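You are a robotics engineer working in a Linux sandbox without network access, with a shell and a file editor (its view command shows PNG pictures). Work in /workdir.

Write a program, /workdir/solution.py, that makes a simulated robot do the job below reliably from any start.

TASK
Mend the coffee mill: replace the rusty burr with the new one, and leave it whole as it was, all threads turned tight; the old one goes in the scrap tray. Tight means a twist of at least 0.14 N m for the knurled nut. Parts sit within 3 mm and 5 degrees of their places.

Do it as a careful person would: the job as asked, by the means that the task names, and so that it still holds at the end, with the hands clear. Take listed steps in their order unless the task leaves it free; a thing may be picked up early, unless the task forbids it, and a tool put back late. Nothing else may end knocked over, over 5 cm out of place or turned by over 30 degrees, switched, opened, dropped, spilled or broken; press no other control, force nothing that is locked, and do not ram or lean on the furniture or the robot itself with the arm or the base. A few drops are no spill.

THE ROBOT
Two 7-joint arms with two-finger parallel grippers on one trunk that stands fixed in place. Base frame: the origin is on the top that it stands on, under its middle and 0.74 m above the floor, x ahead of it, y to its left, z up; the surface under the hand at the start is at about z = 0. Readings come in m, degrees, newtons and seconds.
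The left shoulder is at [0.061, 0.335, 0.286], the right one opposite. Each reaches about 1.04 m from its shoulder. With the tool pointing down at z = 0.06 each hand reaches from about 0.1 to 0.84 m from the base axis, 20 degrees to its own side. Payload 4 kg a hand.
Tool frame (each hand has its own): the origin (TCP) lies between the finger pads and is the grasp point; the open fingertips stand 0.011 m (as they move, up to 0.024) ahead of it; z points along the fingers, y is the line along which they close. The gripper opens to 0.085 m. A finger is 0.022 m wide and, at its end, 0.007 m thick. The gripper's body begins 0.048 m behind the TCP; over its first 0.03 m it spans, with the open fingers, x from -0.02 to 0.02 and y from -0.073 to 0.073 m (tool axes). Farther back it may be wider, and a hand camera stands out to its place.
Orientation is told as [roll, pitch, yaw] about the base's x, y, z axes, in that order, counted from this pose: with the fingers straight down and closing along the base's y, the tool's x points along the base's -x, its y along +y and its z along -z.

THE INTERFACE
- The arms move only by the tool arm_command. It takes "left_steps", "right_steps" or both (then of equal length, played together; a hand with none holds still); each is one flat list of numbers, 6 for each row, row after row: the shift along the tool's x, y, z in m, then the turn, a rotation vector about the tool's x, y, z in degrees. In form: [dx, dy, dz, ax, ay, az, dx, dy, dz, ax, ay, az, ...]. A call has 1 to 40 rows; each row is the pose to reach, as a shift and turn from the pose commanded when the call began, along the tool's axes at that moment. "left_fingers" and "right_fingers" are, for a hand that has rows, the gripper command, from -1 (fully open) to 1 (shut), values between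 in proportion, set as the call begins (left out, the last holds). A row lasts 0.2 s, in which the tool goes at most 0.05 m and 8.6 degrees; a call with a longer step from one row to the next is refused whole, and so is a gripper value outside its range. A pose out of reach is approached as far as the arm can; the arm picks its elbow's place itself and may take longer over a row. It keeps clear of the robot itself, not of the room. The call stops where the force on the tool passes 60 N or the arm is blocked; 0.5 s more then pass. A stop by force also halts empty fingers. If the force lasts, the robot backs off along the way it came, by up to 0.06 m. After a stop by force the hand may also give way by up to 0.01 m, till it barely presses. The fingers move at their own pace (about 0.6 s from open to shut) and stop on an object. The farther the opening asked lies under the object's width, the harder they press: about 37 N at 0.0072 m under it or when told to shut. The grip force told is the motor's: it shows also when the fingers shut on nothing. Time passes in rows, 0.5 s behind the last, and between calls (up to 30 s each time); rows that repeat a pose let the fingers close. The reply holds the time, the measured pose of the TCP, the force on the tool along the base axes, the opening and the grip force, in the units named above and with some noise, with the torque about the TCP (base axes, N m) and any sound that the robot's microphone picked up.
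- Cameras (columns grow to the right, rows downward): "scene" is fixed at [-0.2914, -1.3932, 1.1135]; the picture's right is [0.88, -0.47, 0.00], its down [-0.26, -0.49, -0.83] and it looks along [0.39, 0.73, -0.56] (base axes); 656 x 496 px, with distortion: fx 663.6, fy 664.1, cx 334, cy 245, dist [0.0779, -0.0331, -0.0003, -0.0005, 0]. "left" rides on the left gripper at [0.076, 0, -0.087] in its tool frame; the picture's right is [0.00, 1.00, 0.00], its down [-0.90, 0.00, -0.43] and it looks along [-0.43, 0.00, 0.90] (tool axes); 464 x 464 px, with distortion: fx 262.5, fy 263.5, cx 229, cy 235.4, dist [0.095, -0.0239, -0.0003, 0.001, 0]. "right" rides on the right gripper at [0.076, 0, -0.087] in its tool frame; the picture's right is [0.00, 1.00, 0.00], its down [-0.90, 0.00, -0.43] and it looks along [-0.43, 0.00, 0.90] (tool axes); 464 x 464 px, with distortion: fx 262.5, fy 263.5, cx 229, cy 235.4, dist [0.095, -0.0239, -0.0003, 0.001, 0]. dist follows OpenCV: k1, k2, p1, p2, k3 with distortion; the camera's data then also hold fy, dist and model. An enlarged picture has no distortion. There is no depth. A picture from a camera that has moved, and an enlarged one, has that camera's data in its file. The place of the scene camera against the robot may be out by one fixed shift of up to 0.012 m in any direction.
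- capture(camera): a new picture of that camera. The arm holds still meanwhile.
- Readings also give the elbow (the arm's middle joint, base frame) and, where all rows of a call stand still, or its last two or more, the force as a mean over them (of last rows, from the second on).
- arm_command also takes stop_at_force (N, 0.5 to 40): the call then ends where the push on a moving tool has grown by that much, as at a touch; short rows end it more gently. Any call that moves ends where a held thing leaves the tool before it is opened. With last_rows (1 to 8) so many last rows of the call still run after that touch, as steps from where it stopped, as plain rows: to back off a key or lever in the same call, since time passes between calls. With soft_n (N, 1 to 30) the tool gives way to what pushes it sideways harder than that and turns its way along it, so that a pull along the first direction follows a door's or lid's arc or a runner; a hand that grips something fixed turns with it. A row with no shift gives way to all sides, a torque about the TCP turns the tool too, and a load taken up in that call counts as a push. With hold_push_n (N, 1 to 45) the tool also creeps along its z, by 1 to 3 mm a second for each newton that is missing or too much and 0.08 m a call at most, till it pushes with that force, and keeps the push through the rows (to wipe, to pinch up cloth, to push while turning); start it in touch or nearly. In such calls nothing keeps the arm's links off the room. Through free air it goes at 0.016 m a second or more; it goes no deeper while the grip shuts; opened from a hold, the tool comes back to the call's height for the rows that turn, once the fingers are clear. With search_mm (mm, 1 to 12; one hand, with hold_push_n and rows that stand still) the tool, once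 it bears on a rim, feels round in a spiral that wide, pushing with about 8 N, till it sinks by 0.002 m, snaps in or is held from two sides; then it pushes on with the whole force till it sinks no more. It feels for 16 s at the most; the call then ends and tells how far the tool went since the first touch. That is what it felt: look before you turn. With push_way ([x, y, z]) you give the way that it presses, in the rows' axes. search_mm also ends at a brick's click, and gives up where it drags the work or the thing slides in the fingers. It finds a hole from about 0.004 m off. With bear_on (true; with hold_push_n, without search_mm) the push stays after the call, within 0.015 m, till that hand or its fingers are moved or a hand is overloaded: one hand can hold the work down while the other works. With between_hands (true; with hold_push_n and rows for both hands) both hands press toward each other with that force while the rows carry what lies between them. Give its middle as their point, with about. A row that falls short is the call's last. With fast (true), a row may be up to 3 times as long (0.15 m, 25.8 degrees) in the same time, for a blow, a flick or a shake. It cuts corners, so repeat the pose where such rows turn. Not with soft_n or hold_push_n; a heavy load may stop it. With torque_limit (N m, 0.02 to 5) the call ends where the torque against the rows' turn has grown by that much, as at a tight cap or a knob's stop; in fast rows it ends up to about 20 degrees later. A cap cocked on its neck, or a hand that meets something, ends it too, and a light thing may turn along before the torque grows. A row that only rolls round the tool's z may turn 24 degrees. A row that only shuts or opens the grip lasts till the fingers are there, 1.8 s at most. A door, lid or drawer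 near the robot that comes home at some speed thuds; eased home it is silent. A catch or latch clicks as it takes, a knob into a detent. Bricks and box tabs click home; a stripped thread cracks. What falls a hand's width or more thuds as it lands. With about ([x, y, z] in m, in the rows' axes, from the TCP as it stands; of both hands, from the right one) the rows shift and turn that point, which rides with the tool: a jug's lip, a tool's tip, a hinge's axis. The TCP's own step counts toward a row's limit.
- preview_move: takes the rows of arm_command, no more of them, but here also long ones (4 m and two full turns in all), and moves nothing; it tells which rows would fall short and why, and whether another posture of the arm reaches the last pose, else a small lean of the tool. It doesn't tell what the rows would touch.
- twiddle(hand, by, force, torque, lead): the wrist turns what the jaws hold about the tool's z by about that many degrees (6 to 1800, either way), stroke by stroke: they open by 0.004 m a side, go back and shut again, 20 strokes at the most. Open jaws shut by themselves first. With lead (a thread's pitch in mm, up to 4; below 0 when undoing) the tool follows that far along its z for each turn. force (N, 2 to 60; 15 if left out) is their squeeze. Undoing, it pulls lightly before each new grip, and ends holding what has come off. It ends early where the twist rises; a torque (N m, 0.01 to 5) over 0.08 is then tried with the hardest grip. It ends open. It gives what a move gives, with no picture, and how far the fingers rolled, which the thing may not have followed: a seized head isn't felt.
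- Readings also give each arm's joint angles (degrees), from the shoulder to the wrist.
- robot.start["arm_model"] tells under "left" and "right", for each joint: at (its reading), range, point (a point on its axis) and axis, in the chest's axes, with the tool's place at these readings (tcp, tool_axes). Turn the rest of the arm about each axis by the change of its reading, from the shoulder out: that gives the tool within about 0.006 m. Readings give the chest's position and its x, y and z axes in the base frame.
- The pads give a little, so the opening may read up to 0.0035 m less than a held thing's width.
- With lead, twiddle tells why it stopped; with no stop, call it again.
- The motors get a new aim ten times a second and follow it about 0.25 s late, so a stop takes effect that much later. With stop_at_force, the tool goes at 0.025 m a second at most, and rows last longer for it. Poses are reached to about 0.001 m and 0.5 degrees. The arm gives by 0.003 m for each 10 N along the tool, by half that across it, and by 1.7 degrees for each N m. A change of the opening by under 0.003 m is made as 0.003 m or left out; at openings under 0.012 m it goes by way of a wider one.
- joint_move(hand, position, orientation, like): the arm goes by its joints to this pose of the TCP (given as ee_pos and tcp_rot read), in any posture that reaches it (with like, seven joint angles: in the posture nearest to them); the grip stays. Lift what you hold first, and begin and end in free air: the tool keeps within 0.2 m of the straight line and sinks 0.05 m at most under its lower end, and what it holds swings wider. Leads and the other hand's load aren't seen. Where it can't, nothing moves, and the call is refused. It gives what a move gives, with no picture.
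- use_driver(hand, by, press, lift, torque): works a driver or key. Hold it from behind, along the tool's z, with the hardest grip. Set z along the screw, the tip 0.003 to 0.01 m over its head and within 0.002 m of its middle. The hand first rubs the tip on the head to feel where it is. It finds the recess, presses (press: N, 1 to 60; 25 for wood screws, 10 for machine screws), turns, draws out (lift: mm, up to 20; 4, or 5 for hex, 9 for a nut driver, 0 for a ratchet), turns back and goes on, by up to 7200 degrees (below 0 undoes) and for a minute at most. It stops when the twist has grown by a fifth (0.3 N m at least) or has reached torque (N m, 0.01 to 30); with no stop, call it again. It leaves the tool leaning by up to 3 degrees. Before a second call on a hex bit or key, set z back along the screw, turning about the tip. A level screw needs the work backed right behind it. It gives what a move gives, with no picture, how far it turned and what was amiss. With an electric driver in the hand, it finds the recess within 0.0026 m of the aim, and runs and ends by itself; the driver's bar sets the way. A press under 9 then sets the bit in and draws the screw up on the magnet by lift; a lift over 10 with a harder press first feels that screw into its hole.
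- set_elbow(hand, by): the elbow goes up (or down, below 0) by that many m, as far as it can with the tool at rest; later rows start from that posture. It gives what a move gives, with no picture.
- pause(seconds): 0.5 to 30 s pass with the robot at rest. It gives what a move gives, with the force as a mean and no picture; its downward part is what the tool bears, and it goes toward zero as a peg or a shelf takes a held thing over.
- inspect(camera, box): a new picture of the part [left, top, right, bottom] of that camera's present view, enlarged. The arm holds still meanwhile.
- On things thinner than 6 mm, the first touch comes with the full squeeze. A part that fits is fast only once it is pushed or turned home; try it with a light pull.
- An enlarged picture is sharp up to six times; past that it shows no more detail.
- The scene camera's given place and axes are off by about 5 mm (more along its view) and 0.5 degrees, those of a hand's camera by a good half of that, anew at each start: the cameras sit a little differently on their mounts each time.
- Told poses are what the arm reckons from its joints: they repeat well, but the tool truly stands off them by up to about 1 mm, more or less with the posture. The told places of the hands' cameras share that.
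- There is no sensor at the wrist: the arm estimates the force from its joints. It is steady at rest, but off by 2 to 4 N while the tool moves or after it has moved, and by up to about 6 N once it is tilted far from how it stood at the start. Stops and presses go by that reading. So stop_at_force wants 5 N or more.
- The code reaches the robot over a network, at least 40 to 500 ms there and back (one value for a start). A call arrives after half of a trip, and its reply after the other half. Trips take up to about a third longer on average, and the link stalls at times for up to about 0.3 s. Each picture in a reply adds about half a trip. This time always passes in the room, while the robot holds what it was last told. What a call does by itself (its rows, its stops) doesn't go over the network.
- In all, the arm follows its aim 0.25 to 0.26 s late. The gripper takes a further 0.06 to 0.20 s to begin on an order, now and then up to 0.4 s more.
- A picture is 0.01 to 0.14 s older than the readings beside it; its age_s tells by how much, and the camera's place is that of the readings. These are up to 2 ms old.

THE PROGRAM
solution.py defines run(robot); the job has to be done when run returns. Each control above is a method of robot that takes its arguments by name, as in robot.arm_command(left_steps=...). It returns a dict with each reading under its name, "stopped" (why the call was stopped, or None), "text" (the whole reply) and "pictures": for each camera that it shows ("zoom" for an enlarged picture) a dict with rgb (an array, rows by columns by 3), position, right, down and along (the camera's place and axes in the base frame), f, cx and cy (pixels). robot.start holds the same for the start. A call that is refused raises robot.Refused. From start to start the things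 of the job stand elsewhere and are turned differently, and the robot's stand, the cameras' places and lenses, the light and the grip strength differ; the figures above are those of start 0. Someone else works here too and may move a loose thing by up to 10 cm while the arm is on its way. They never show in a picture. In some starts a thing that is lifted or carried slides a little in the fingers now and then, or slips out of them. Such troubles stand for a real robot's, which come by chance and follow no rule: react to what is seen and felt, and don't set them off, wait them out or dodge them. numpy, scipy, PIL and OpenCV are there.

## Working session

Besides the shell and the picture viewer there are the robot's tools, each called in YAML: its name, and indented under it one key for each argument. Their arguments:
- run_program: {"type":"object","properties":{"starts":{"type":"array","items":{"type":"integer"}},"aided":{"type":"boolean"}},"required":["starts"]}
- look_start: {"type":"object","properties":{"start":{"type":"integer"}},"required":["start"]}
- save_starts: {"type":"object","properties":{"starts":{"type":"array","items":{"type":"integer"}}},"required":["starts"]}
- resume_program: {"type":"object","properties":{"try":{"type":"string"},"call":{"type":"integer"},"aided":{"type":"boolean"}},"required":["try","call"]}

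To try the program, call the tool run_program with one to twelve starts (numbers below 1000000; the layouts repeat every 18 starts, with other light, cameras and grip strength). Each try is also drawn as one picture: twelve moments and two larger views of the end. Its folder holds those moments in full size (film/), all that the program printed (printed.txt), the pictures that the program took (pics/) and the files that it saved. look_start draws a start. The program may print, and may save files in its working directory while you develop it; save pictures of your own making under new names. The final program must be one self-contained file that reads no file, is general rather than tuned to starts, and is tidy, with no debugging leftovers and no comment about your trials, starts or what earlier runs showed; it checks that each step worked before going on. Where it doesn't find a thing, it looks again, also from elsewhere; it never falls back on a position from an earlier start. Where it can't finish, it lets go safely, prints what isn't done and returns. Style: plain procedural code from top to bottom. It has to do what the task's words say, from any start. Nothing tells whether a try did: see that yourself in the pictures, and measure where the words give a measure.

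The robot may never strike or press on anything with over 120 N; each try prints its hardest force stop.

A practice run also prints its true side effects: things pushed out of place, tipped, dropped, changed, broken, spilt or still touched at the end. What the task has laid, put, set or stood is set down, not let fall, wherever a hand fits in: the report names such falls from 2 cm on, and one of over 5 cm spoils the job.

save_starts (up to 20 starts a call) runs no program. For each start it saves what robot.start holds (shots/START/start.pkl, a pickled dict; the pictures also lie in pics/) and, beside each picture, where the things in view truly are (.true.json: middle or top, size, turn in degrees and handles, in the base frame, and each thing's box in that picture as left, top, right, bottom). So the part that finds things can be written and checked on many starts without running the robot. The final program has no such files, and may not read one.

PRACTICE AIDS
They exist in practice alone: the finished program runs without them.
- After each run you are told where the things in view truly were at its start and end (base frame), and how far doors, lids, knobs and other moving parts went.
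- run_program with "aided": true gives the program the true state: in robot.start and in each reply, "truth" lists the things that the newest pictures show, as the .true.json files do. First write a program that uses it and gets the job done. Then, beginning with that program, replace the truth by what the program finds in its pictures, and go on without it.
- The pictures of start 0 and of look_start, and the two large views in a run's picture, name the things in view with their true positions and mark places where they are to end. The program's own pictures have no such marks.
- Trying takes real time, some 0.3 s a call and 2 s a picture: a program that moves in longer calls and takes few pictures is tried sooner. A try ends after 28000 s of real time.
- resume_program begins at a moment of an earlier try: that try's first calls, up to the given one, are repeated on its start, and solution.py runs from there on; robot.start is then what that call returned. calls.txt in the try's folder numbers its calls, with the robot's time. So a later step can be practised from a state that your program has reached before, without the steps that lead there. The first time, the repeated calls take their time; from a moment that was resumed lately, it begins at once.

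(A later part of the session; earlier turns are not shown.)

run_program:
  starts: [22,27,28,29,31,32,33,34,35]
  aided: true

```text
start 22: the program ran to its end; ended at 1172 s after 712 calls; force stops 0; side effects: none; picture: runs/042_start22/film.png
truly, at the start (base frame, m): coffee mill middle [0.161, 0.084, 0.103], turned -123.0 degrees; grounds drawer middle [0.146, 0.094, 0.044], turned -123.0 degrees; new burr middle [0.299, -0.022, 0.041], turned -102.0 degrees; copper hopper middle [0.161, 0.084, 0.144], turned -123.0 degrees; mill crank middle [0.138, 0.047, 0.201], turned -123.0 degrees; knurled nut middle [0.161, 0.084, 0.205], turned -123.0 degrees; rusty burr middle [0.161, 0.084, 0.154], turned -123.0 degrees; leaflet middle [0.471, -0.127, 0.133], turned -90.0 degrees
truly, at the end (base frame, m): coffee mill middle [0.162, 0.085, 0.103], turned -123.0 degrees; grounds drawer middle [0.146, 0.094, 0.044], turned -123.0 degrees; new burr middle [0.162, 0.085, 0.154], turned -32.0 degrees; copper hopper middle [0.162, 0.085, 0.144], turned -118.0 degrees; mill crank middle [0.138, 0.048, 0.201], turned -123.0 degrees; knurled nut middle [0.162, 0.085, 0.205], turned -149.0 degrees; rusty burr middle [0.789, -0.029, 0.018], turned -94.0 degrees
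INJECTEDThe nut has slipped away; looking for it.
  from [261 209  90] call 102
  search nut 1 [238 247   0]  | true 239,245 z[-0.005, 0.024] y2.0 t162
The nut has slipped away; looking for it.
  from [237 248   0] call 131
  search nut 0 [230 242   0]  | true 230,242 z[-0.003, 0.031] y-82.0 t90
  from [380 249   0] call 175
  search nut up [363 242   0]  | true 362,241 z[0.0, 0.018] y-144.0 t0
INJECTEDThe rusty burr has slipped away; looking for it.
  from [518 198 191] call 253
  search rusty burr 0 [447 173   0]  | true 444,171 z[-0.02, 0.048] y-68.0 t100
INJECTEDThe new burr has slipped away; looking for it.
  from [299 -21  40] call 300
  search new burr up [300 -19   0]  | true 299,-21 z[0.0, 0.082] y-94.0 t0
The mill is mended; its nut took a twist of 0.18 N m.

start 27: the program ran to its end; ended at 721 s after 320 calls; force stops 0; side effects: handmill worn was dropped, not set down; picture: runs/042_start27/film.png
truly, at the start (base frame, m): coffee mill middle [0.231, -0.046, 0.103], turned -133.0 degrees; grounds drawer middle [0.218, -0.034, 0.044], turned -133.0 degrees; new burr middle [0.129, 0.125, 0.041], turned -48.0 degrees; copper hopper middle [0.231, -0.046, 0.144], turned -133.0 degrees; mill crank middle [0.201, -0.078, 0.201], turned -133.0 degrees; knurled nut middle [0.231, -0.046, 0.205], turned -133.0 degrees; rusty burr middle [0.231, -0.046, 0.154], turned -133.0 degrees; stoneware weight middle [0.295, 0.303, 0.013], turned -90.0 degrees; leaflet middle [0.508, -0.172, 0.133], turned -89.0 degrees; press grid middle [0.31, 0.39, 0.016], turned -90.0 degrees; orange t-shirt middle [0.707, 0.281, 0.036], its own corners (two of the hem, then the upper outer ends) [[0.786, 0.285, 0.005], [0.714, 0.277, 0.005], [0.658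, 0.379, 0.005], [0.762, 0.204, 0.005]], the middle of its top edge [0.623, 0.304, 0.009], 20% lying open
truly, at the end (base frame, m): coffee mill middle [0.231, -0.046, 0.103], turned -133.0 degrees; grounds drawer middle [0.218, -0.034, 0.044], turned -133.0 degrees; new burr middle [0.129, 0.125, 0.041], turned -48.0 degrees; copper hopper middle [0.351, 0.119, 0.031], turned -118.0 degrees; mill crank middle [0.312, -0.216, 0.019], turned -121.0 degrees; knurled nut middle [0.231, 0.139, 0.009], turned 87.0 degrees; rusty burr middle [0.535, 0.025, 0.017], turned 43.0 degrees
truly, parts that move: red mailer left lid wing turns from 90 (shut) to 0 (open) degrees: 0 at the start, 0 to 0 on the way, 0 at the end; red mailer tuck flap turns from 90 (shut) to 0 (open) degrees: -0 at the start, -0 to -0 on the way, -0 at the end; red mailer lid turns from 90 (shut) to 0 (open) degrees: -0 at the start, -0 to -0 on the way, -0 at the end; red mailer back wall turns from 90 (shut) to 0 (open) degrees: -0 at the start, -0 to -0 on the way, -0 at the end; red mailer left inner wall turns from 90 (shut) to 0 (open) degrees: 0 at the start, 0 to 0 on the way, 0 at the end; red mailer left back ear turns from 90 (shut) to 0 (open) degrees: 0 at the start, 0 to 0 on the way, 0 at the end; red mailer left wall top turns from 90 (shut) to 0 (open) degrees: 0 at the start, 0 to 0 on the way, 0 at the end; red mailer left outer wall turns from 90 (shut) to 0 (open) degrees: -0 at the start, -0 to -0 on the way, -0 at the end
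INJECTEDThe hopper has slipped away; looking for it.
  from [231 -44 200] call 146
  search hopper up [232 -47 113]  | true 232,-46 z[0.113, 0.176] y-133.0 t0
INJECTEDThe rusty burr has slipped away; looking for it.
  from [707  38 139] call 194
  search rusty burr lost [707  38   0]  | true 535,25 z[-0.019, 0.052] y43.0 t98
Stopped: the rusty burr is nowhere to be seen. Not done: find the rusty burr again; put the rusty burr in the scrap tray; put on the new burr; put on the hopper; put on the crank; put on the nut and turn it tight; check the mill.

start 28: the program ran to its end; ended at 771 s after 463 calls; force stops 0; side effects: none; picture: runs/042_start28/film.png
truly, at the start (base frame, m): coffee mill middle [0.243, -0.079, 0.103], turned -32.0 degrees; new burr middle [0.22, 0.124, 0.041], turned -139.0 degrees; copper hopper middle [0.243, -0.079, 0.144], turned -32.0 degrees; mill crank middle [0.281, -0.103, 0.201], turned -32.0 degrees; knurled nut middle [0.243, -0.08, 0.205], turned -32.0 degrees; rusty burr middle [0.243, -0.08, 0.154], turned -32.0 degrees; handmill scrap top [0.79, -0.13, 0.004], turned -10.0 degrees; leaflet middle [0.579, -0.168, 0.133], turned -95.0 degrees; stoneware weight middle [0.345, 0.253, 0.013], turned -90.0 degrees; press grid middle [0.36, 0.34, 0.016], turned -90.0 degrees
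truly, at the end (base frame, m): coffee mill middle [0.243, -0.079, 0.103], turned -32.0 degrees; new burr middle [0.243, -0.079, 0.154], turned -120.0 degrees; copper hopper middle [0.244, -0.079, 0.144], turned -27.0 degrees; mill crank middle [0.28, -0.102, 0.201], turned -31.0 degrees; knurled nut middle [0.243, -0.079, 0.205], turned 144.0 degrees; rusty burr middle [0.79, -0.13, 0.045], turned -28.0 degrees; handmill scrap top [0.79, -0.13, 0.004], turned -10.0 degrees
The rusty burr has slipped away; looking for it.
  from [244 -79 191] call 169
  search rusty burr up [244 -80 115]  | true 243,-79 z[0.113, 0.195] y-32.0 t0
The mill is mended; its nut took a twist of 0.28 N m.

start 29: the program ran to its end; ended at 932 s after 481 calls; force stops 0; side effects: none; picture: runs/042_start29/film.png
truly, at the start (base frame, m): coffee mill middle [0.643, 0.433, 0.103], turned 144.0 degrees; grounds drawer middle [0.654, 0.447, 0.044], turned 144.0 degrees; new burr middle [0.812, 0.235, 0.041], turned -164.0 degrees; copper hopper middle [0.643, 0.433, 0.144], turned 144.0 degrees; mill crank middle [0.608, 0.459, 0.201], turned 144.0 degrees; knurled nut middle [0.643, 0.433, 0.205], turned 144.0 degrees; rusty burr middle [0.643, 0.433, 0.154], turned 144.0 degrees; handmill scrap top [0.233, 0.064, 0.004], turned -145.0 degrees; leaflet middle [0.32, 0.354, 0.133], turned 140.0 degrees; scrap tray middle [0.233, 0.064, 0.014], turned -145.0 degrees; orange t-shirt middle [0.512, -0.168, 0.036], its own corners (two of the hem, then the upper outer ends) [[0.459, -0.227, 0.005], [0.505, -0.17, 0.005], [0.616, -0.202, 0.005], [0.419, -0.152, 0.005]], the middle of its top edge [0.588, -0.125, 0.009], 20% lying open; enamel basin middle [0.516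, -0.177, 0.04], turned -45.0 degrees
truly, at the end (base frame, m): coffee mill middle [0.643, 0.433, 0.103], turned 144.0 degrees; grounds drawer middle [0.654, 0.447, 0.044], turned 144.0 degrees; new burr middle [0.643, 0.433, 0.154], turned -34.0 degrees; copper hopper middle [0.643, 0.433, 0.144], turned 145.0 degrees; mill crank middle [0.608, 0.459, 0.201], turned 144.0 degrees; knurled nut middle [0.643, 0.433, 0.205], turned 28.0 degrees; rusty burr middle [0.233, 0.064, 0.045], turned 143.0 degrees; handmill scrap top [0.233, 0.064, 0.004], turned -145.0 degrees
INJECTEDThe rusty burr has slipped away; looking for it.
  from [408  85  39] call 170
  search rusty burr up [469  93   0]  | true 468,92 z[0.0, 0.082] y172.0 t0
INJECTEDThe new burr has slipped away; looking for it.
  from [812 237  40] call 230
  search new burr 0 [879 241   0]  | true 881,238 z[-0.02, 0.048] y-64.0 t100
  from [530 121   0] call 261
  search new burr 0 [527 121   0]  | true 528,121 z[-0.02, 0.048] y-18.0 t100
  from [427  94   0] call 283
  search new burr up [411  82   0]  | true 411,81 z[0.0, 0.082] y-124.0 t0
The mill is mended; its nut took a twist of 0.25 N m.

start 31: the program ran to its end; ended at 1103 s after 633 calls; force stops 0; side effects: none; picture: runs/042_start31/film.png
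truly, at the start (base frame, m): coffee mill middle [0.228, -0.067, 0.103], turned -92.0 degrees; grounds drawer middle [0.21, -0.066, 0.044], turned -92.0 degrees; new burr middle [0.281, 0.076, 0.041], turned 91.0 degrees; copper hopper middle [0.228, -0.067, 0.144], turned -92.0 degrees; mill crank middle [0.226, -0.111, 0.201], turned -92.0 degrees; knurled nut middle [0.228, -0.067, 0.205], turned -92.0 degrees; rusty burr middle [0.228, -0.067, 0.154], turned -92.0 degrees; leaflet middle [0.47, -0.254, 0.133], turned -82.0 degrees; stoneware weight middle [0.345, 0.253, 0.013], turned -90.0 degrees; press grid middle [0.36, 0.34, 0.016], turned -90.0 degrees; screw lid middle [0.255, 0.325, 0.022], turned -90.0 degrees
truly, at the end (base frame, m): coffee mill middle [0.228, -0.067, 0.103], turned -92.0 degrees; grounds drawer middle [0.21, -0.066, 0.044], turned -92.0 degrees; new burr middle [0.228, -0.067, 0.154], turned 81.0 degrees; copper hopper middle [0.228, -0.067, 0.144], turned -88.0 degrees; mill crank middle [0.118, -0.242, 0.008], turned 52.0 degrees; knurled nut middle [0.19, 0.099, 0.009], turned 128.0 degrees
INJECTEDThe crank has slipped away; looking for it.
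  from [229 -67 221] call 123
  search crank up [230 -69 188]  | true 227,-113 z[0.166, 0.23] y-93.0 t14
INJECTEDThe rusty burr has slipped away; looking for it.
  from [229 -66 221] call 191
  search rusty burr up [229 -67 115]  | true 228,-67 z[0.113, 0.195] y-90.0 t0
INJECTEDThe crank has slipped away; looking for it.
  from [399  85  40] call 291
  search crank 0 [365  54   0]  | true 364,54 z[-0.004, 0.03] y-95.0 t82
  from [483  78   0] call 315
  search crank up [458  42   0]  | true 465,85 z[0.0, 0.038] y79.0 t0
INJECTEDThe crank has slipped away; looking for it.
  from [229 -66 232] call 400
  from [441 100 119] call 463
  search crank lost [441 100   0]  | true 118,-242 z[-0.025, 0.042] y52.0 t164
  search crank up [  91 -280    0]  | true 118,-242 z[-0.025, 0.042] y52.0 t164
Stopped: no hand can get at the crank. Not done: put on the crank; put on the nut and turn it tight; check the mill.

start 32: the program ran to its end; ended at 386 s after 206 calls; force stops 0; side effects: none; picture: runs/042_start32/film.png
truly, at the start (base frame, m): coffee mill middle [0.428, 0.258, 0.103], turned -141.0 degrees; grounds drawer middle [0.416, 0.272, 0.044], turned -141.0 degrees; new burr middle [0.623, 0.195, 0.041], turned -164.0 degrees; copper hopper middle [0.428, 0.258, 0.144], turned -141.0 degrees; mill crank middle [0.393, 0.231, 0.201], turned -141.0 degrees; knurled nut middle [0.428, 0.258, 0.205], turned -141.0 degrees; rusty burr middle [0.428, 0.258, 0.154], turned -141.0 degrees; leaflet middle [0.304, -0.142, 0.133], turned 179.0 degrees
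truly, at the end (base frame, m): coffee mill middle [0.427, 0.259, 0.103], turned -141.0 degrees; grounds drawer middle [0.416, 0.273, 0.044], turned -141.0 degrees; new burr middle [0.623, 0.195, 0.041], turned -164.0 degrees; copper hopper middle [0.427, 0.259, 0.144], turned -140.0 degrees; mill crank middle [0.446, 0.087, 0.019], turned -138.0 degrees; knurled nut middle [0.491, 0.189, 0.009], turned 62.0 degrees; rusty burr middle [0.427, 0.259, 0.154], turned -140.0 degrees; handmill scrap top [0.32, -0.34, 0.004], turned -100.0 degrees
INJECTEDThe nut has slipped away; looking for it.
  from [501 190 190] call 102
  search nut up [490 189   0]  | true 491,189 z[0.0, 0.018] y62.0 t0
INJECTEDThe crank has slipped away; looking for it.
  from [475  88  66] call 137
  search crank up [477 116   0]  | true 446,87 z[0.0, 0.038] y-138.0 t0
Stopped: the nut could not be gripped. Not done: take off the hopper; put the rusty burr in the scrap tray; put on the new burr; put on the hopper; put on the crank; put on the nut and turn it tight; check the mill.

start 33: the program ran to its end; ended at 690 s after 416 calls; force stops 0; side effects: none; picture: runs/042_start33/film.png
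truly, at the start (base frame, m): coffee mill middle [0.167, -0.009, 0.103], turned -126.0 degrees; grounds drawer middle [0.153, 0.001, 0.044], turned -126.0 degrees; new burr middle [0.324, 0.116, 0.041], turned -56.0 degrees; copper hopper middle [0.167, -0.009, 0.144], turned -126.0 degrees; mill crank middle [0.142, -0.045, 0.201], turned -126.0 degrees; knurled nut middle [0.167, -0.009, 0.205], turned -126.0 degrees; rusty burr middle [0.167, -0.009, 0.154], turned -126.0 degrees; handmill scrap top [0.79, -0.03, 0.004], turned -10.0 degrees; leaflet middle [0.44, -0.211, 0.133], turned -88.0 degrees
truly, at the end (base frame, m): coffee mill middle [0.167, -0.009, 0.103], turned -126.0 degrees; grounds drawer middle [0.153, 0.002, 0.044], turned -126.0 degrees; new burr middle [0.168, -0.009, 0.154], turned -34.0 degrees; copper hopper middle [0.167, -0.009, 0.144], turned -124.0 degrees; mill crank middle [0.143, -0.045, 0.201], turned -125.0 degrees; knurled nut middle [0.167, -0.009, 0.205], turned 0.0 degrees; rusty burr middle [0.789, -0.031, 0.045], turned -119.0 degrees; handmill scrap top [0.79, -0.03, 0.004], turned -10.0 degrees
The mill is mended; its nut took a twist of 0.40 N m.

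start 34: the program ran to its end; ended at 912 s after 458 calls; force stops 0; side effects: none; picture: runs/042_start34/film.png
truly, at the start (base frame, m): coffee mill middle [0.136, -0.145, 0.103], turned -56.0 degrees; grounds drawer middle [0.122, -0.155, 0.044], turned -56.0 degrees; new burr middle [0.325, -0.099, 0.041], turned -65.0 degrees; copper hopper middle [0.136, -0.145, 0.144], turned -56.0 degrees; mill crank middle [0.161, -0.182, 0.201], turned -56.0 degrees; knurled nut middle [0.136, -0.145, 0.205], turned -56.0 degrees; rusty burr middle [0.136, -0.145, 0.154], turned -56.0 degrees; handmill scrap top [0.79, -0.23, 0.004], turned -10.0 degrees; leaflet middle [0.537, -0.294, 0.133], turned -76.0 degrees
truly, at the end (base frame, m): coffee mill middle [0.136, -0.145, 0.103], turned -56.0 degrees; grounds drawer middle [0.122, -0.155, 0.044], turned -56.0 degrees; new burr middle [0.136, -0.145, 0.154], turned -55.0 degrees; copper hopper middle [0.136, -0.145, 0.144], turned -56.0 degrees; mill crank middle [0.16, -0.182, 0.201], turned -57.0 degrees; knurled nut middle [0.136, -0.145, 0.205], turned 179.0 degrees; rusty burr middle [0.79, -0.229, 0.045], turned -29.0 degrees
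The mill is mended; its nut took a twist of 0.20 N m.

start 35: the program ran to its end; ended at 349 s after 187 calls; force stops 0; side effects: none; picture: runs/042_start35/film.png
truly, at the start (base frame, m): coffee mill middle [0.2, 0.031, 0.103], turned -106.0 degrees; grounds drawer middle [0.183, 0.036, 0.044], turned -106.0 degrees; new burr middle [0.361, 0.103, 0.041], turned -166.0 degrees; copper hopper middle [0.2, 0.031, 0.144], turned -106.0 degrees; mill crank middle [0.188, -0.011, 0.201], turned -106.0 degrees; knurled nut middle [0.2, 0.031, 0.205], turned -106.0 degrees; rusty burr middle [0.2, 0.031, 0.154], turned -106.0 degrees; handmill scrap top [0.79, -0.03, 0.004], turned -10.0 degrees; leaflet middle [0.499, -0.175, 0.133], turned -90.0 degrees; stoneware weight middle [0.345, 0.353, 0.013], turned -90.0 degrees
truly, at the end (base frame, m): coffee mill middle [0.2, 0.031, 0.103], turned -105.0 degrees; grounds drawer middle [0.182, 0.036, 0.044], turned -105.0 degrees; copper hopper middle [0.305, -0.205, 0.031], turned -101.0 degrees; mill crank middle [0.105, -0.044, 0.019], turned -1.0 degrees; rusty burr middle [0.2, 0.031, 0.154], turned -105.0 degrees
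INJECTEDThe crank has slipped away; looking for it.
  from [199  31 222] call 128
  search crank lost [199  31   0]  | true 105,-44 z[0.0, 0.038] y-1.0 t0
Stopped: the right hand did not get to [0.08  0.229 0.12 ]: None. Not done: find the crank again; put the rusty burr in the scrap tray; put on the new burr; put on the hopper; put on the crank; put on the nut and turn it tight; check the mill.
```

```bash
cd /workdir; cat tr.sh; awk '/SLIP crank/{f=1} f' runs/042_start32/trace.txt | cut -c1-230 | head -90
```

```text
#!/bin/bash
# tr.sh run [from-pattern] [n]
grep -v '#[0-9]' runs/$1/trace.txt | grep -v 'best_of\|\. travel\|closer_look \[[a-z]* mill.* 0\.[5-9][0-9]*\]' | sed -e 's/ el0\.[0-9]* *//; s/ t0\.0)/)/g; s/\(left\|right\) //; s/stopped in row/row/; s/; the commanded.*//' | awk -v p="${2:-.}" 'f||$0~p{f=1;print}' | cut -c1-170 | head -${3:-60}
SLIP crank P(475.4,88.0,66.1 y-140.0 t0.1)  t=286.6 l T(475.7,88.2,92.0 y-140 l0.2) F[-0.8, -1.4, -0.5] o0.037 g0.1 el0.62 None
STATE 139 ('find_again', ('crank',))
> is_on_spindle [crank]
  . travel [left [0.382, 0.268, 0.34] arr] -> None  t=296.7 l T(381.8,268.6,340.4 y168 l0.1) F[1.8, -2.2, 0.1] o0.0851 g0.1 el0.71 
    #43 capture
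    #44 inspect
  . travel [left [0.435, 0.303, 0.34] arr] -> None  t=303.2 l T(435.7,302.9,339.9 y78 l0.1) F[-0.9, -0.5, 0.6] o0.0851 g0.2 el0.70 
    #45 capture
    #46 inspect
    #47 inspect
  . closer_look [left mill P(426.3,259.1,0.0 y39.0 t0.0)] -> [P(425.6,258.7,0.0 y39.0 t0.0) 0.8145]   | true 427,259 z[0.0, 0.206] y-141.0 t0
< is_on_spindle  -> False  t=303.2 l T(435.7,302.9,339.9 y78 l0.1) F[-0.9, -0.5, 0.6] o0.0851 g0.2 el0.70 
. travel [left [0.437, 0.111, 0.34] arr] -> None  t=312.3 l T(436.8,111.0,339.9 y149 l0.1) F[-0.1, -0.2, -1.1] o0.0851 g0.0 el0.69 
  #48 capture
  #49 inspect
. travel [left [0.498, 0.127, 0.34] arr] -> None  t=318.7 l T(498.1,126.5,339.6 y59 l0.1) F[-1.4, -0.4, 0.7] o0.0851 g0.0 el0.67 
  #50 capture
  #51 inspect
best_rest [0.475, 0.088, 0.0] -> 0.6301 P(476.8,116.2,0.0 y-137.8 t0.0)
> take_off [nut]
  > grasp [nut]
    . travel [left [0.49, 0.189, 0.34] arr] -> None  t=328.7 l T(490.5,188.9,339.7 y146 l0.3) F[-1.1, -0.4, 0.3] o0.0851 g0.1 el0.68 
      #52 capture
      #53 inspect
    . closer_look [left nut P(489.8,189.2,0.0 y-84.1 t0.0)] -> [P(489.4,189.0,0.0 y-84.1 t0.0) 0.6533]   | true 491,189 z[0.0, 0.018] y62.0 t0
      #54 inspect
    . closer_look [left nut P(489.4,189.0,0.0 y-84.1 t0.0)] -> [P(490.1,189.1,0.0 y-84.1 t0.0) 0.8995]   | true 491,189 z[0.0, 0.018] y62.0 t0
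      stop: stopped in row 3 (left hand): the force on the tool changed by as much as was asked; the commanded pose now lies on the row's line, as far along as th
    . lower [T(490.1,189.1,26.0 y146 l0.0)] -> 0.0554  t=334.3 l T(497.9,178.8,81.4 y146 l3.3) F[1.6, -1.4, 5.7] o0.0465 g0.0 el0.62 
    . travel [left [0.49, 0.189, 0.34] arr] -> None  t=338.4 l T(490.8,188.8,340.3 y146 l0.4) F[0.2, -1.1, 0.9] o0.0465 g0.2 el0.68 
      #55 capture
      #56 inspect
    . closer_look [left nut P(490.1,189.1,0.0 y-84.1 t0.0)] -> [P(489.4,189.1,0.0 y-84.1 t0.0) 0.6770]   | true 491,189 z[0.0, 0.018] y62.0 t0
      #57 inspect
    . closer_look [left nut P(489.4,189.1,0.0 y-84.1 t0.0)] -> [P(490.2,189.3,0.0 y-84.1 t0.0) 0.8349]   | true 491,189 z[0.0, 0.018] y62.0 t0
      stop: stopped in row 3 (left hand): the force on the tool changed by as much as was asked; the commanded pose now lies on the row's line, as far along as th
      stop: stopped in row 3 (left hand): the force on the tool changed by as much as was asked; the commanded pose now lies on the row's line, as far along as th
    . lower [T(490.2,189.3,26.0 y146 l0.0)] -> 0.0550  t=345.4 l T(500.0,177.2,81.0 y146 l3.4) F[0.4, -0.1, 3.1] o0.0465 g0.0 el0.62 
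    . travel [left [0.49, 0.189, 0.34] arr] -> None  t=349.6 l T(490.1,188.8,339.7 y146 l0.2) F[-0.9, 0.6, -0.3] o0.0465 g0.1 el0.68 
      #58 capture
      #59 inspect
    . closer_look [left nut P(490.2,189.3,0.0 y-84.1 t0.0)] -> [P(489.3,189.1,0.0 y-84.1 t0.0) 0.7168]   | true 491,189 z[0.0, 0.018] y62.0 t0
      #60 inspect
    . closer_look [left nut P(489.3,189.1,0.0 y-84.1 t0.0)] -> [P(490.2,189.3,0.0 y-84.1 t0.0) 0.8137]   | true 491,189 z[0.0, 0.018] y62.0 t0
      stop: stopped in row 3 (left hand): the force on the tool changed by as much as was asked; the commanded pose now lies on the row's line, as far along as th
    . lower [T(490.2,189.3,26.0 y146 l0.0)] -> 0.0558  t=355.2 l T(497.1,179.3,81.8 y146 l3.2) F[1.3, -3.0, 4.8] o0.0465 g0.0 el0.62 
    . travel [left [0.49, 0.189, 0.34] arr] -> None  t=359.3 l T(491.1,189.6,339.2 y146 l0.1) F[-1.0, 0.2, 0.9] o0.0465 g0.0 el0.68 
      #61 capture
      #62 inspect
    . closer_look [left nut P(490.2,189.3,0.0 y-84.1 t0.0)] -> [P(489.3,189.0,0.0 y-84.1 t0.0) 0.7000]   | true 491,189 z[0.0, 0.018] y62.0 t0
      #63 inspect
    . closer_look [left nut P(489.3,189.0,0.0 y-84.1 t0.0)] -> [P(490.3,189.3,0.0 y-84.1 t0.0) 0.8694]   | true 491,189 z[0.0, 0.018] y62.0 t0
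      stop: stopped in row 3 (left hand): the force on the tool changed by as much as was asked; the commanded pose now lies on the row's line, as far along as th
      stop: stopped in row 3 (left hand): the force on the tool changed by as much as was asked; the commanded pose now lies on the row's line, as far along as th
    . lower [T(490.3,189.3,26.0 y146 l0.0)] -> 0.0550  t=366.4 l T(499.5,179.0,81.0 y146 l3.4) F[-0.4, -1.1, 2.2] o0.0465 g0.1 el0.62 
    . travel [left [0.49, 0.189, 0.34] arr] -> None  t=370.6 l T(490.5,189.7,340.8 y146 l0.0) F[-0.2, 0.6, 0.1] o0.0465 g0.0 el0.68 
      #64 capture
      #65 inspect
    . closer_look [left nut P(490.3,189.3,0.0 y-84.1 t0.0)] -> [P(489.5,189.2,0.0 y-84.1 t0.0) 0.6881]   | true 491,189 z[0.0, 0.018] y62.0 t0
      #66 inspect
    . closer_look [left nut P(489.5,189.2,0.0 y-84.1 t0.0)] -> [P(490.3,189.2,0.0 y-84.1 t0.0) 0.8581]   | true 491,189 z[0.0, 0.018] y62.0 t0
      stop: stopped in row 3 (left hand): the force on the tool changed by as much as was asked; the commanded pose now lies on the row's line, as far along as th
    . lower [T(490.3,189.2,26.0 y146 l0.0)] -> 0.0560  t=376.2 l T(496.8,179.6,82.0 y146 l3.0) F[1.1, -2.4, 4.6] o0.0465 g0.1 el0.62 
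    ! grasp Unfinished('the nut could not be gripped')
  ! take_off Unfinished('the nut could not be gripped')
. travel [left [0.17, 0.741, 0.48] arr] -> None  t=386.3 l T(169.5,740.8,479.7 y-105 l19.8) F[2.1, -0.8, -0.7] o0.0644 g0.1 el0.71 
cpu 14.126177181
```

```bash
cd /workdir; awk '/SLIP crank/{f=1} f' runs/042_start35/trace.txt | grep -v '#' | cut -c1-260 | head -90
```

```text
SLIP crank P(198.8,30.6,221.6 y-105.4 t0.2)  t=244.9 r T(198.8,30.6,247.8 y-105 l0.2) F[-0.5, -0.6, 0.4] o0.0364 g0.2 el0.69 None
STATE 130 ('find_again', ('crank',))
> is_on_spindle [crank]
  . travel [right [0.184, -0.012, 0.34] arr] -> None  t=250.5 r T(183.9,-12.2,340.3 y-111 l0.2) F[0.4, -0.5, 0.7] o0.0852 g0.0 el0.70 
  . travel [right [0.157, 0.046, 0.34] arr] -> None  t=256.5 r T(157.5,45.9,340.1 y159 l0.1) F[0.3, -0.1, 0.9] o0.0852 g0.2 el0.70 
  . closer_look [right mill P(199.5,30.2,0.0 y-15.6 t0.0)] -> [P(199.7,29.6,0.0 y-15.6 t0.0) 0.7927]   | true 200,31 z[0.0, 0.206] y-105.0 t0
< is_on_spindle  -> False  t=256.5 r T(157.5,45.9,340.1 y159 l0.1) F[0.3, -0.1, 0.9] o0.0852 g0.2 el0.70 
. travel [right [0.183, -0.011, 0.34] arr] -> None  t=264.9 r T(182.7,-10.9,340.6 y-111 l0.1) F[-1.0, -0.1, 0.7] o0.0852 g0.1 el0.70 
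. travel [right [0.157, 0.046, 0.34] arr] -> None  t=270.9 r T(156.8,46.8,339.9 y159 l0.1) F[-0.1, -0.1, 0.4] o0.0852 g0.0 el0.70 
best_rest [0.199, 0.031, 0.0] -> 0.0000 None
. strange_places [crank [ ]] -> [[-0.07, -0.34, 0.0] [-0.07, -0.11, 0.0] [-0.07, 0.25, 0.0] [0.04, -0.28, 0.0] [0.06, -0.05, 0.0] [0.07, 0.28, 0.0] [0.17, -0.44, 0.0] [0.21, 0.17, 0.0] [0.4, -0.3, 0.0] [0.4, -0.18, 0.0] [0.4, 0.0, 0.0]]  t=270.9 r T(156.8,46.8
. travel [right [0.197, 0.127, 0.34] arr] -> None  t=281.0 r T(196.9,126.9,339.6 y-106 l0.1) F[-1.0, -0.4, -0.4] o0.0852 g0.1 el0.67 
. travel [right [0.167, 0.183, 0.34] arr] -> None  t=286.9 r T(166.8,182.1,340.0 y163 l0.0) F[0.1, -2.0, 0.5] o0.0852 g0.0 el0.65 
best_rest [0.21, 0.17, 0.0] -> 0.0000 None
. strange_places [crank [   ]] -> [[-0.07, -0.11, 0.0] [-0.05, -0.39, 0.0] [0.03, -0.29, 0.0] [0.06, -0.05, 0.0] [0.09, -0.29, 0.0] [0.18, -0.44, 0.0] [0.21, 0.17, 0.0] [0.36, 0.32, 0.0] [0.4, -0.3, 0.0] [0.4, -0.18, 0.0] [0.4, 0.0, 0.0]]  t=286.9 r T(166.8,18
. travel [right [0.368, -0.032, 0.34] arr] -> None  t=297.5 r T(368.0,-31.7,340.5 y-135 l0.2) F[-0.3, 1.7, 0.3] o0.0852 g0.0 el0.69 
. travel [right [0.368, 0.032, 0.34] arr] -> None  t=303.5 r T(367.7,32.0,340.2 y135 l0.1) F[-0.7, 0.2, 1.0] o0.0852 g0.0 el0.67 
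best_rest [0.4, 0.0, 0.0] -> 0.0000 None
> empty_hopper [crank]
  > grasp [hopper]
    . travel [right [0.17, 0.071, 0.34] arr] -> None  t=311.0 r T(171.1,71.0,338.9 y-145 l11.9) F[-1.1, -0.7, 0.8] o0.0852 g0.0 el0.68 
    . closer_look [right mill P(199.7,29.6,0.0 y-15.6 t0.0)] -> [P(199.7,30.4,0.0 y-15.5 t0.0) 0.6576]   | true 200,31 z[0.0, 0.206] y-105.0 t0
    . closer_look [right hopper P(199.7,30.4,113.0 y-104.8 t0.0)] -> [P(199.6,30.6,113.0 y-104.8 t0.0) 0.7903]   | true 200,32 z[0.113, 0.176] y-106.0 t0
    . closer_look [right mill P(199.7,30.4,0.0 y-15.5 t0.0)] -> [P(199.7,30.8,0.0 y-15.5 t0.0) 0.6627]   | true 200,31 z[0.0, 0.206] y-105.0 t0
    . closer_look [right hopper P(199.7,31.1,113.0 y-104.7 t0.0)] -> [P(199.5,31.2,113.0 y-104.7 t0.0) 0.7092]   | true 200,32 z[0.113, 0.176] y-106.0 t0
    . lower [T(170.2,72.6,185.5 y-145 l11.5)] -> -0.0003  t=316.8 r T(169.9,72.1,185.2 y-145 l11.6) F[0.4, 0.6, 2.0] o0.0232 g0.0 el0.66 
  < grasp  -> None  t=318.1 r T(169.8,72.1,185.0 y-145 l11.4) F[0.4, 0.9, 2.2] o0.0056 g37.1 el0.66 
    hold [P(0.1,0.2,0.1 y-0.0 t1.1) 0.6024]
  . check_hold [] -> True   | true 199,32 z[0.231, 0.297] y-106.0 t2
  ! carry Unfinished('the right hand did not get to [0.08  0.229 0.12 ]: None')
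  ! empty_hopper Unfinished('the right hand did not get to [0.08  0.229 0.12 ]: None')
> park []
  . carry [P(310.0,-200.0,40.0 y-100.0 t0.0)] -> None  t=331.1 r T(278.9,-161.1,112.4 y-140 l11.3) F[0.7, 0.1, -0.5] o0.0056 g37.0 el0.69 
    hold [P(4.1,-2.8,0.5 y0.0 t2.4) 0.2619]
  . check_hold [] -> False   | true 309,-203 z[0.032, 0.114] y-101.0 t8
    stop: stopped in row 6 (right hand): the force on the tool changed by as much as was asked; the commanded pose now lies on the row's line, as far along as t
    stop: stopped in row 2 (right hand): the force on the tool changed by as much as was asked; the commanded pose now lies on the row's line, as far along as t
  . lower [T(277.4,-161.2,69.5 y-140 l11.5)] -> 0.0041  t=335.7 r T(277.2,-160.8,73.6 y-140 l11.8) F[0.9, -0.1, -0.3] o0.0056 g37.5 el0.67 
  . release [0.0000] -> None  t=338.1 r T(268.3,-149.6,147.2 y-140 l11.3) F[0.6, -1.8, 0.0] o0.0228 g0.0 el0.70 
  . closer_look [right hopper P(310.0,-200.0,0.0 y-100.2 t0.0)] -> [P(304.5,-205.3,0.0 y-100.2 t0.0) 0.7798]   | true 305,-205 z[0.0, 0.063] y-101.0 t0
< park  -> None  t=338.1 r T(268.3,-149.6,147.2 y-140 l11.3) F[0.6, -1.8, 0.0] o0.0228 g0.0 el0.70 
. travel [right [0.17, -0.741, 0.48] arr] -> None  t=349.2 r T(169.7,-740.4,480.4 y105 l19.9) F[0.3, 0.4, 0.6] o0.0408 g0.0 el0.71 
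cpu 24.031706767
```

```bash
cd /workdir; awk '/SLIP rusty/{f=1} f' runs/042_start27/trace.txt | grep 'best_rest\|strange\|SLIP\|STATE' | cut -c1-330 | head -40; echo; awk '/STATE 40[0-9]/{f=1} f' runs/042_start31/trace.txt | grep 'best_rest\|strange\|SLIP\|STATE\|#' | cut -c1-300 | grep -v capture | head -70
```

```text
SLIP rusty burr P(706.9,38.4,139.2 y-138.1 t0.4)  t=356.9 r T(707.1,38.9,204.6 y-108 l19.7) F[0.2, 0.1, 0.1] o0.0314 g0.0 el0.51 None
STATE 196 ('find_again', ('rusty burr',))
best_rest [0.707, 0.038, 0.0] -> 0.0000 None
. strange_places [rusty burr [ ]] -> [[0.51, 0.05, 0.0] [0.51, 0.06, 0.0] [0.61, -0.15, 0.0] [0.98, 0.5, 0.0] [1.06, 0.42, 0.0] [1.15, 0.51, 0.0]]  t=371.5 r T(684.7,77.0,340.2 y120 l24.1) F[-1.2, -0.6, 0.8] o0.0851 g0.1 el0.57 
best_rest [0.74, -0.081, 0.004] -> 0.0000 None
. strange_places [rusty burr [   ]] -> [[0.51, 0.05, 0.0] [0.51, 0.06, 0.0] [0.61, -0.22, 0.0] [0.88, 0.51, 0.0] [0.98, 0.5, 0.0] [1.06, 0.42, 0.0] [1.15, 0.51, 0.0]]  t=386.5 r T(723.8,-38.2,340.6 y110 l20.0) F[1.4, -1.7, 0.5] o0.0851 g0.1 el0.57 
best_rest [0.51, 0.05, 0.0] -> 0.0000 None
. strange_places [rusty burr [     ]] -> [[-0.12, -0.29, 0.0] [0.1, 0.3, 0.0] [0.11, -0.32, 0.0] [0.13, -0.49, 0.0] [0.3, 0.46, 0.0] [0.31, 0.36, 0.0] [0.32, 0.28, 0.0] [0.39, 0.41, 0.0] [0.51, 0.05, 0.0] [0.51, 0.06, 0.0] [0.61, -0.22, 0.0] [0.88, 0.51, 0.0] [0.98, 0.5, 0.0] [1.06, 0.42, 0.0] [1.15, 0.51, 0.0]]  t=402.6 r T(480
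best_rest [0.61, -0.22, 0.0] -> 0.0000 None
. strange_places [rusty burr [       ]] -> [[-0.12, -0.29, 0.0] [0.1, 0.3, 0.0] [0.11, -0.32, 0.0] [0.14, -0.5, 0.0] [0.29, 0.27, 0.0] [0.3, 0.46, 0.0] [0.31, 0.36, 0.0] [0.39, 0.41, 0.0] [0.51, 0.05, 0.0] [0.51, 0.06, 0.0] [0.88, 0.51, 0.0] [0.98, 0.5, 0.0] [1.06, 0.42, 0.0] [1.15, 0.51, 0.0]]  t=419.0 r T(601.0,-176.2,340.5 y1
best_rest [0.29, 0.27, 0.0] -> 0.0000 None
. strange_places [rusty burr [         ]] -> [[-0.13, 0.61, 0.0] [-0.12, -0.29, 0.0] [-0.12, -0.28, 0.0] [-0.12, -0.27, 0.0] [-0.12, -0.26, 0.0] [-0.12, -0.25, 0.0] [-0.12, -0.24, 0.0] [-0.12, 0.18, 0.0] [0.05, 0.0, 0.0] [0.11, -0.33, 0.0] [0.14, -0.5, 0.0] [0.16, 0.0, 0.0] [0.27, 0.45, 0.0] [0.3, 0.36, 0.0] [0.5, 0.05, 0.0] [0.
best_rest [0.58, 0.19, 0.0] -> 0.0000 None
. strange_places [rusty burr [           ]] -> [[-0.13, 0.61, 0.0] [-0.12, -0.29, 0.0] [-0.12, -0.28, 0.0] [-0.12, -0.27, 0.0] [-0.12, -0.26, 0.0] [-0.12, -0.25, 0.0] [-0.12, -0.24, 0.0] [-0.12, 0.18, 0.0] [0.05, 0.0, 0.0] [0.11, -0.33, 0.0] [0.14, -0.5, 0.0] [0.16, 0.0, 0.0] [0.27, 0.45, 0.0] [0.3, 0.36, 0.0] [0.5, 0.05, 0.0] [
best_rest [0.231, -0.047, 0.113] -> 0.0000 None
. strange_places [rusty burr [             ]] -> [[-0.13, 0.3, 0.0] [-0.13, 0.61, 0.0] [-0.12, -0.31, 0.0] [-0.12, -0.3, 0.0] [-0.12, -0.29, 0.0] [-0.12, -0.19, 0.0] [-0.12, -0.09, 0.0] [-0.12, 0.17, 0.0] [-0.1, -0.43, 0.0] [0.05, 0.0, 0.0] [0.11, -0.33, 0.0] [0.14, -0.5, 0.0] [0.27, 0.45, 0.0] [0.3, 0.36, 0.0] [0.41, -0.12, 0.0
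best_rest [0.41, -0.12, 0.0] -> 0.0000 None
. strange_places [rusty burr [               ]] -> [[-0.13, 0.3, 0.0] [-0.13, 0.61, 0.0] [-0.12, -0.31, 0.0] [-0.12, -0.3, 0.0] [-0.12, -0.29, 0.0] [-0.12, -0.19, 0.0] [-0.12, -0.09, 0.0] [-0.12, 0.17, 0.0] [-0.1, -0.43, 0.0] [0.05, 0.0, 0.0] [0.11, -0.33, 0.0] [0.14, -0.5, 0.0] [0.27, 0.45, 0.0] [0.3, 0.36, 0.0] [0.41, -0.12, 0
best_rest [0.88, 0.51, 0.0] -> 0.0000 None
. strange_places [rusty burr [                 ]] -> [[-0.13, 0.3, 0.0] [-0.13, 0.61, 0.0] [-0.12, -0.31, 0.0] [-0.12, -0.3, 0.0] [-0.12, -0.29, 0.0] [-0.12, -0.19, 0.0] [-0.12, -0.09, 0.0] [-0.12, 0.17, 0.0] [-0.1, -0.43, 0.0] [0.05, 0.0, 0.0] [0.11, -0.33, 0.0] [0.14, -0.5, 0.0] [0.27, 0.45, 0.0] [0.3, 0.36, 0.0] [0.41, -0.12,
best_rest [0.3, 0.36, 0.0] -> 0.0000 None
. strange_places [rusty burr [                   ]] -> [[-0.13, 0.3, 0.0] [-0.13, 0.61, 0.0] [-0.12, -0.31, 0.0] [-0.12, -0.3, 0.0] [-0.12, -0.29, 0.0] [-0.12, -0.19, 0.0] [-0.12, -0.09, 0.0] [-0.12, 0.1, 0.0] [-0.12, 0.18, 0.0] [-0.1, -0.43, 0.0] [0.05, 0.0, 0.0] [0.11, -0.33, 0.0] [0.14, -0.5, 0.0] [0.3, 0.36, 0.0] [0.38, 0.5,
best_rest [1.06, 0.43, 0.0] -> 0.0000 None
. strange_places [rusty burr [                     ]] -> [[-0.13, 0.3, 0.0] [-0.13, 0.61, 0.0] [-0.12, -0.31, 0.0] [-0.12, -0.3, 0.0] [-0.12, -0.29, 0.0] [-0.12, -0.19, 0.0] [-0.12, -0.09, 0.0] [-0.12, 0.1, 0.0] [-0.12, 0.18, 0.0] [-0.1, -0.43, 0.0] [0.05, 0.0, 0.0] [0.11, -0.33, 0.0] [0.14, -0.5, 0.0] [0.3, 0.36, 0.0] [0.38, 0.
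best_rest [0.38, 0.5, 0.0] -> 0.0000 None
. strange_places [rusty burr [                       ]] -> [[-0.13, 0.3, 0.0] [-0.13, 0.61, 0.0] [-0.12, -0.31, 0.0] [-0.12, -0.3, 0.0] [-0.12, -0.29, 0.0] [-0.12, -0.19, 0.0] [-0.12, -0.09, 0.0] [-0.12, 0.18, 0.0] [-0.1, -0.43, 0.0] [0.05, 0.0, 0.0] [0.11, -0.33, 0.0] [0.14, -0.5, 0.0] [0.31, 0.36, 0.0] [0.38, 0.5, 0.0] [0.41, 
best_rest [1.15, 0.51, 0.0] -> 0.0000 None
. strange_places [rusty burr [                         ]] -> [[-0.13, 0.3, 0.0] [-0.13, 0.61, 0.0] [-0.12, -0.31, 0.0] [-0.12, -0.3, 0.0] [-0.12, -0.29, 0.0] [-0.12, -0.19, 0.0] [-0.12, -0.09, 0.0] [-0.12, 0.18, 0.0] [-0.1, -0.43, 0.0] [0.05, 0.0, 0.0] [0.11, -0.33, 0.0] [0.14, -0.5, 0.0] [0.31, 0.36, 0.0] [0.38, 0.5, 0.0] [0.41
best_rest [0.14, -0.5, 0.0] -> 0.0000 None
. strange_places [rusty burr [                           ]] -> [[-0.13, 0.3, 0.0] [-0.13, 0.62, 0.0] [-0.12, -0.09, 0.0] [-0.12, 0.18, 0.0] [0.18, -0.5, 0.0] [0.19, -0.5, 0.0] [0.3, -0.5, 0.0] [0.31, 0.36, 0.0] [0.38, 0.5, 0.0] [0.41, -0.12, 0.0] [0.5, 0.05, 0.0] [0.51, 0.05, 0.0] [0.58, 0.19, 0.0] [1.06, 0.43, 0.0] [1.15, 0.51,

STATE 402 ('find_again', ('crank',))
    #155 inspect
    #157 inspect
    #158 inspect
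    #160 inspect
    #161 inspect
    #162 inspect
    #163 inspect
  #165 inspect
  #167 inspect
best_rest [0.229, -0.066, 0.0] -> 0.0000 None
. strange_places [crank [ ]] -> [[-0.07, -0.06, 0.0] [-0.07, 0.38, 0.0] [0.05, 0.27, 0.0] [0.14, -0.21, 0.0] [0.18, 0.08, 0.0] [0.25, 0.27, 0.0] [0.31, 0.24, 0.0] [0.36, -0.19, 0.0] [0.38, -0.31, 0.0] [0.62, 0.26, 0.0] [0.63, 0.14, 0.0] [0.81, 0.04, 0.0]]  t=657.8 l T(270.2,-49.3,339.7 y23 l0.1) F[-
  #169 inspect
  #171 inspect
best_rest [0.18, 0.08, 0.0] -> 0.0000 None
. strange_places [crank [   ]] -> [[-0.07, 0.12, 0.0] [-0.07, 0.13, 0.0] [-0.07, 0.14, 0.0] [-0.07, 0.15, 0.0] [-0.07, 0.16, 0.0] [-0.07, 0.17, 0.0] [-0.07, 0.18, 0.0] [-0.07, 0.19, 0.0] [-0.07, 0.2, 0.0] [-0.07, 0.21, 0.0] [-0.07, 0.22, 0.0] [-0.07, 0.23, 0.0] [-0.07, 0.24, 0.0] [-0.07, 0.25, 0.0] 
  #173 inspect
  #175 inspect
best_rest [0.14, -0.22, 0.0] -> 0.0000 None
      #177 inspect
      #179 inspect
      #180 inspect
      #181 inspect
      #182 inspect
      #183 inspect
      #184 inspect
      #186 inspect
      #187 inspect
      #188 inspect
      #189 inspect
      #190 inspect
    #191 inspect
  SLIP crank P(228.9,-66.5,0.0 y-98.7 t0.0)  t=727.8 l T(440.7,99.9,119.6 y90 l11.1) F[1.1, 0.6, 0.4] o0.0044 g33.3 el0.60 None
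      #192 inspect
      #193 inspect
STATE 470 ('find_again', ('crank',))
  #195 inspect
  #197 inspect
best_rest [0.441, 0.1, 0.0] -> 0.0000 None
. strange_places [crank [ ]] -> [[-0.07, 0.25, 0.0] [-0.06, 0.55, 0.0] [0.11, 0.31, 0.0] [0.3, 0.39, 0.0] [0.34, -0.06, 0.0] [0.34, 0.31, 0.0] [0.45, 0.37, 0.0] [0.62, 0.36, 0.0] [0.63, 0.36, 0.0]]  t=752.6 l T(464.6,137.3,339.7 y58 l0.3) F[-2.1, -1.8, 0.8] o0.0852 g0.1 el0.68 
  #199 inspect
  #201 inspect
best_rest [0.34, -0.06, 0.0] -> 0.0000 None
. strange_places [crank [   ]] -> [[-0.07, -0.11, 0.0] [-0.07, -0.1, 0.0] [-0.07, 0.34, 0.0] [-0.06, 0.55, 0.0] [0.1, 0.29, 0.0] [0.14, -0.21, 0.0] [0.18, 0.08, 0.0] [0.3, 0.39, 0.0] [0.34, 0.31, 0.0] [0.45, 0.37, 0.0] [0.62, 0.36, 0.0] [0.63, 0.36, 0.0]]  t=768.3 l T(376.9,-33.7,339.9 y35 l0.1) F[-
  #203 inspect
  #205 inspect
best_rest [0.34, 0.31, 0.0] -> 0.0000 None
. strange_places [crank [     ]] -> [[-0.07, -0.11, 0.0] [-0.07, -0.1, 0.0] [-0.07, 0.24, 0.0] [-0.07, 0.25, 0.0] [-0.07, 0.34, 0.0] [-0.07, 0.47, 0.0] [-0.07, 0.57, 0.0] [0.14, -0.21, 0.0] [0.18, 0.08, 0.0] [0.46, 0.37, 0.0] [0.63, 0.36, 0.0]]  t=785.0 l T(344.1,354.9,340.4 y85 l0.2) F[-0.1, -2.5, 
  #207 inspect
  #209 inspect
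best_rest [0.18, 0.08, 0.0] -> 0.0000 None
. strange_places [crank [       ]] -> [[-0.07, -0.13, 0.0] [-0.07, 0.12, 0.0] [-0.07, 0.13, 0.0] [-0.07, 0.14, 0.0] [-0.07, 0.15, 0.0] [-0.07, 0.16, 0.0] [-0.07, 0.17, 0.0] [-0.07, 0.18, 0.0] [-0.07, 0.19, 0.0] [-0.07, 0.2, 0.0] [-0.07, 0.21, 0.0] [-0.07, 0.22, 0.0] [-0.07, 0.23, 0.0] [-0.07, 0.24, 
  #211 inspect
  #213 inspect
best_rest [0.46, 0.37, 0.0] -> 0.0000 None
. strange_places [crank [         ]] -> [[-0.07, -0.13, 0.0] [-0.07, 0.12, 0.0] [-0.07, 0.13, 0.0] [-0.07, 0.14, 0.0] [-0.07, 0.15, 0.0] [-0.07, 0.16, 0.0] [-0.07, 0.17, 0.0] [-0.07, 0.18, 0.0] [-0.07, 0.19, 0.0] [-0.07, 0.2, 0.0] [-0.07, 0.21, 0.0] [-0.07, 0.22, 0.0] [-0.07, 0.23, 0.0] [-0.07, 0.24
  #215 inspect
  #217 inspect
best_rest [0.226, -0.067, 0.113] -> 0.0000 None
. strange_places [crank [           ]] -> [[-0.07, 0.12, 0.0] [-0.07, 0.13, 0.0] [-0.07, 0.14, 0.0] [-0.07, 0.15, 0.0] [-0.07, 0.16, 0.0] [-0.07, 0.17, 0.0] [-0.07, 0.18, 0.0] [-0.07, 0.19, 0.0] [-0.07, 0.2, 0.0] [-0.07, 0.21, 0.0] [-0.07, 0.22, 0.0] [-0.07, 0.23, 0.0] [-0.07, 0.24, 0.0] [-0.07, 0.2
  #219 inspect
  #221 inspect
best_rest [0.38, -0.31, 0.0] -> 0.0000 None
. strange_places [crank [             ]] -> [[-0.07, 0.12, 0.0] [-0.07, 0.13, 0.0] [-0.07, 0.14, 0.0] [-0.07, 0.15, 0.0] [-0.07, 0.16, 0.0] [-0.07, 0.17, 0.0] [-0.07, 0.18, 0.0] [-0.07, 0.19, 0.0] [-0.07, 0.2, 0.0] [-0.07, 0.21, 0.0] [-0.07, 0.22, 0.0] [-0.07, 0.23, 0.0] [-0.07, 0.24, 0.0] [-0.07, 0
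  #223 inspect
  #225 inspect
best_rest [0.798, -0.139, 0.004] -> 0.0000 None
. strange_places [crank [               ]] -> [[-0.07, 0.12, 0.0] [-0.07, 0.13, 0.0] [-0.07, 0.14, 0.0] [-0.07, 0.15, 0.0] [-0.07, 0.16, 0.0] [-0.07, 0.17, 0.0] [-0.07, 0.18, 0.0] [-0.07, 0.19, 0.0] [-0.07, 0.2, 0.0] [-0.07, 0.21, 0.0] [-0.07, 0.22, 0.0] [-0.07, 0.23, 0.0] [-0.07, 0.24, 0.0] [-0.07,
  #227 inspect
  #229 inspect
```

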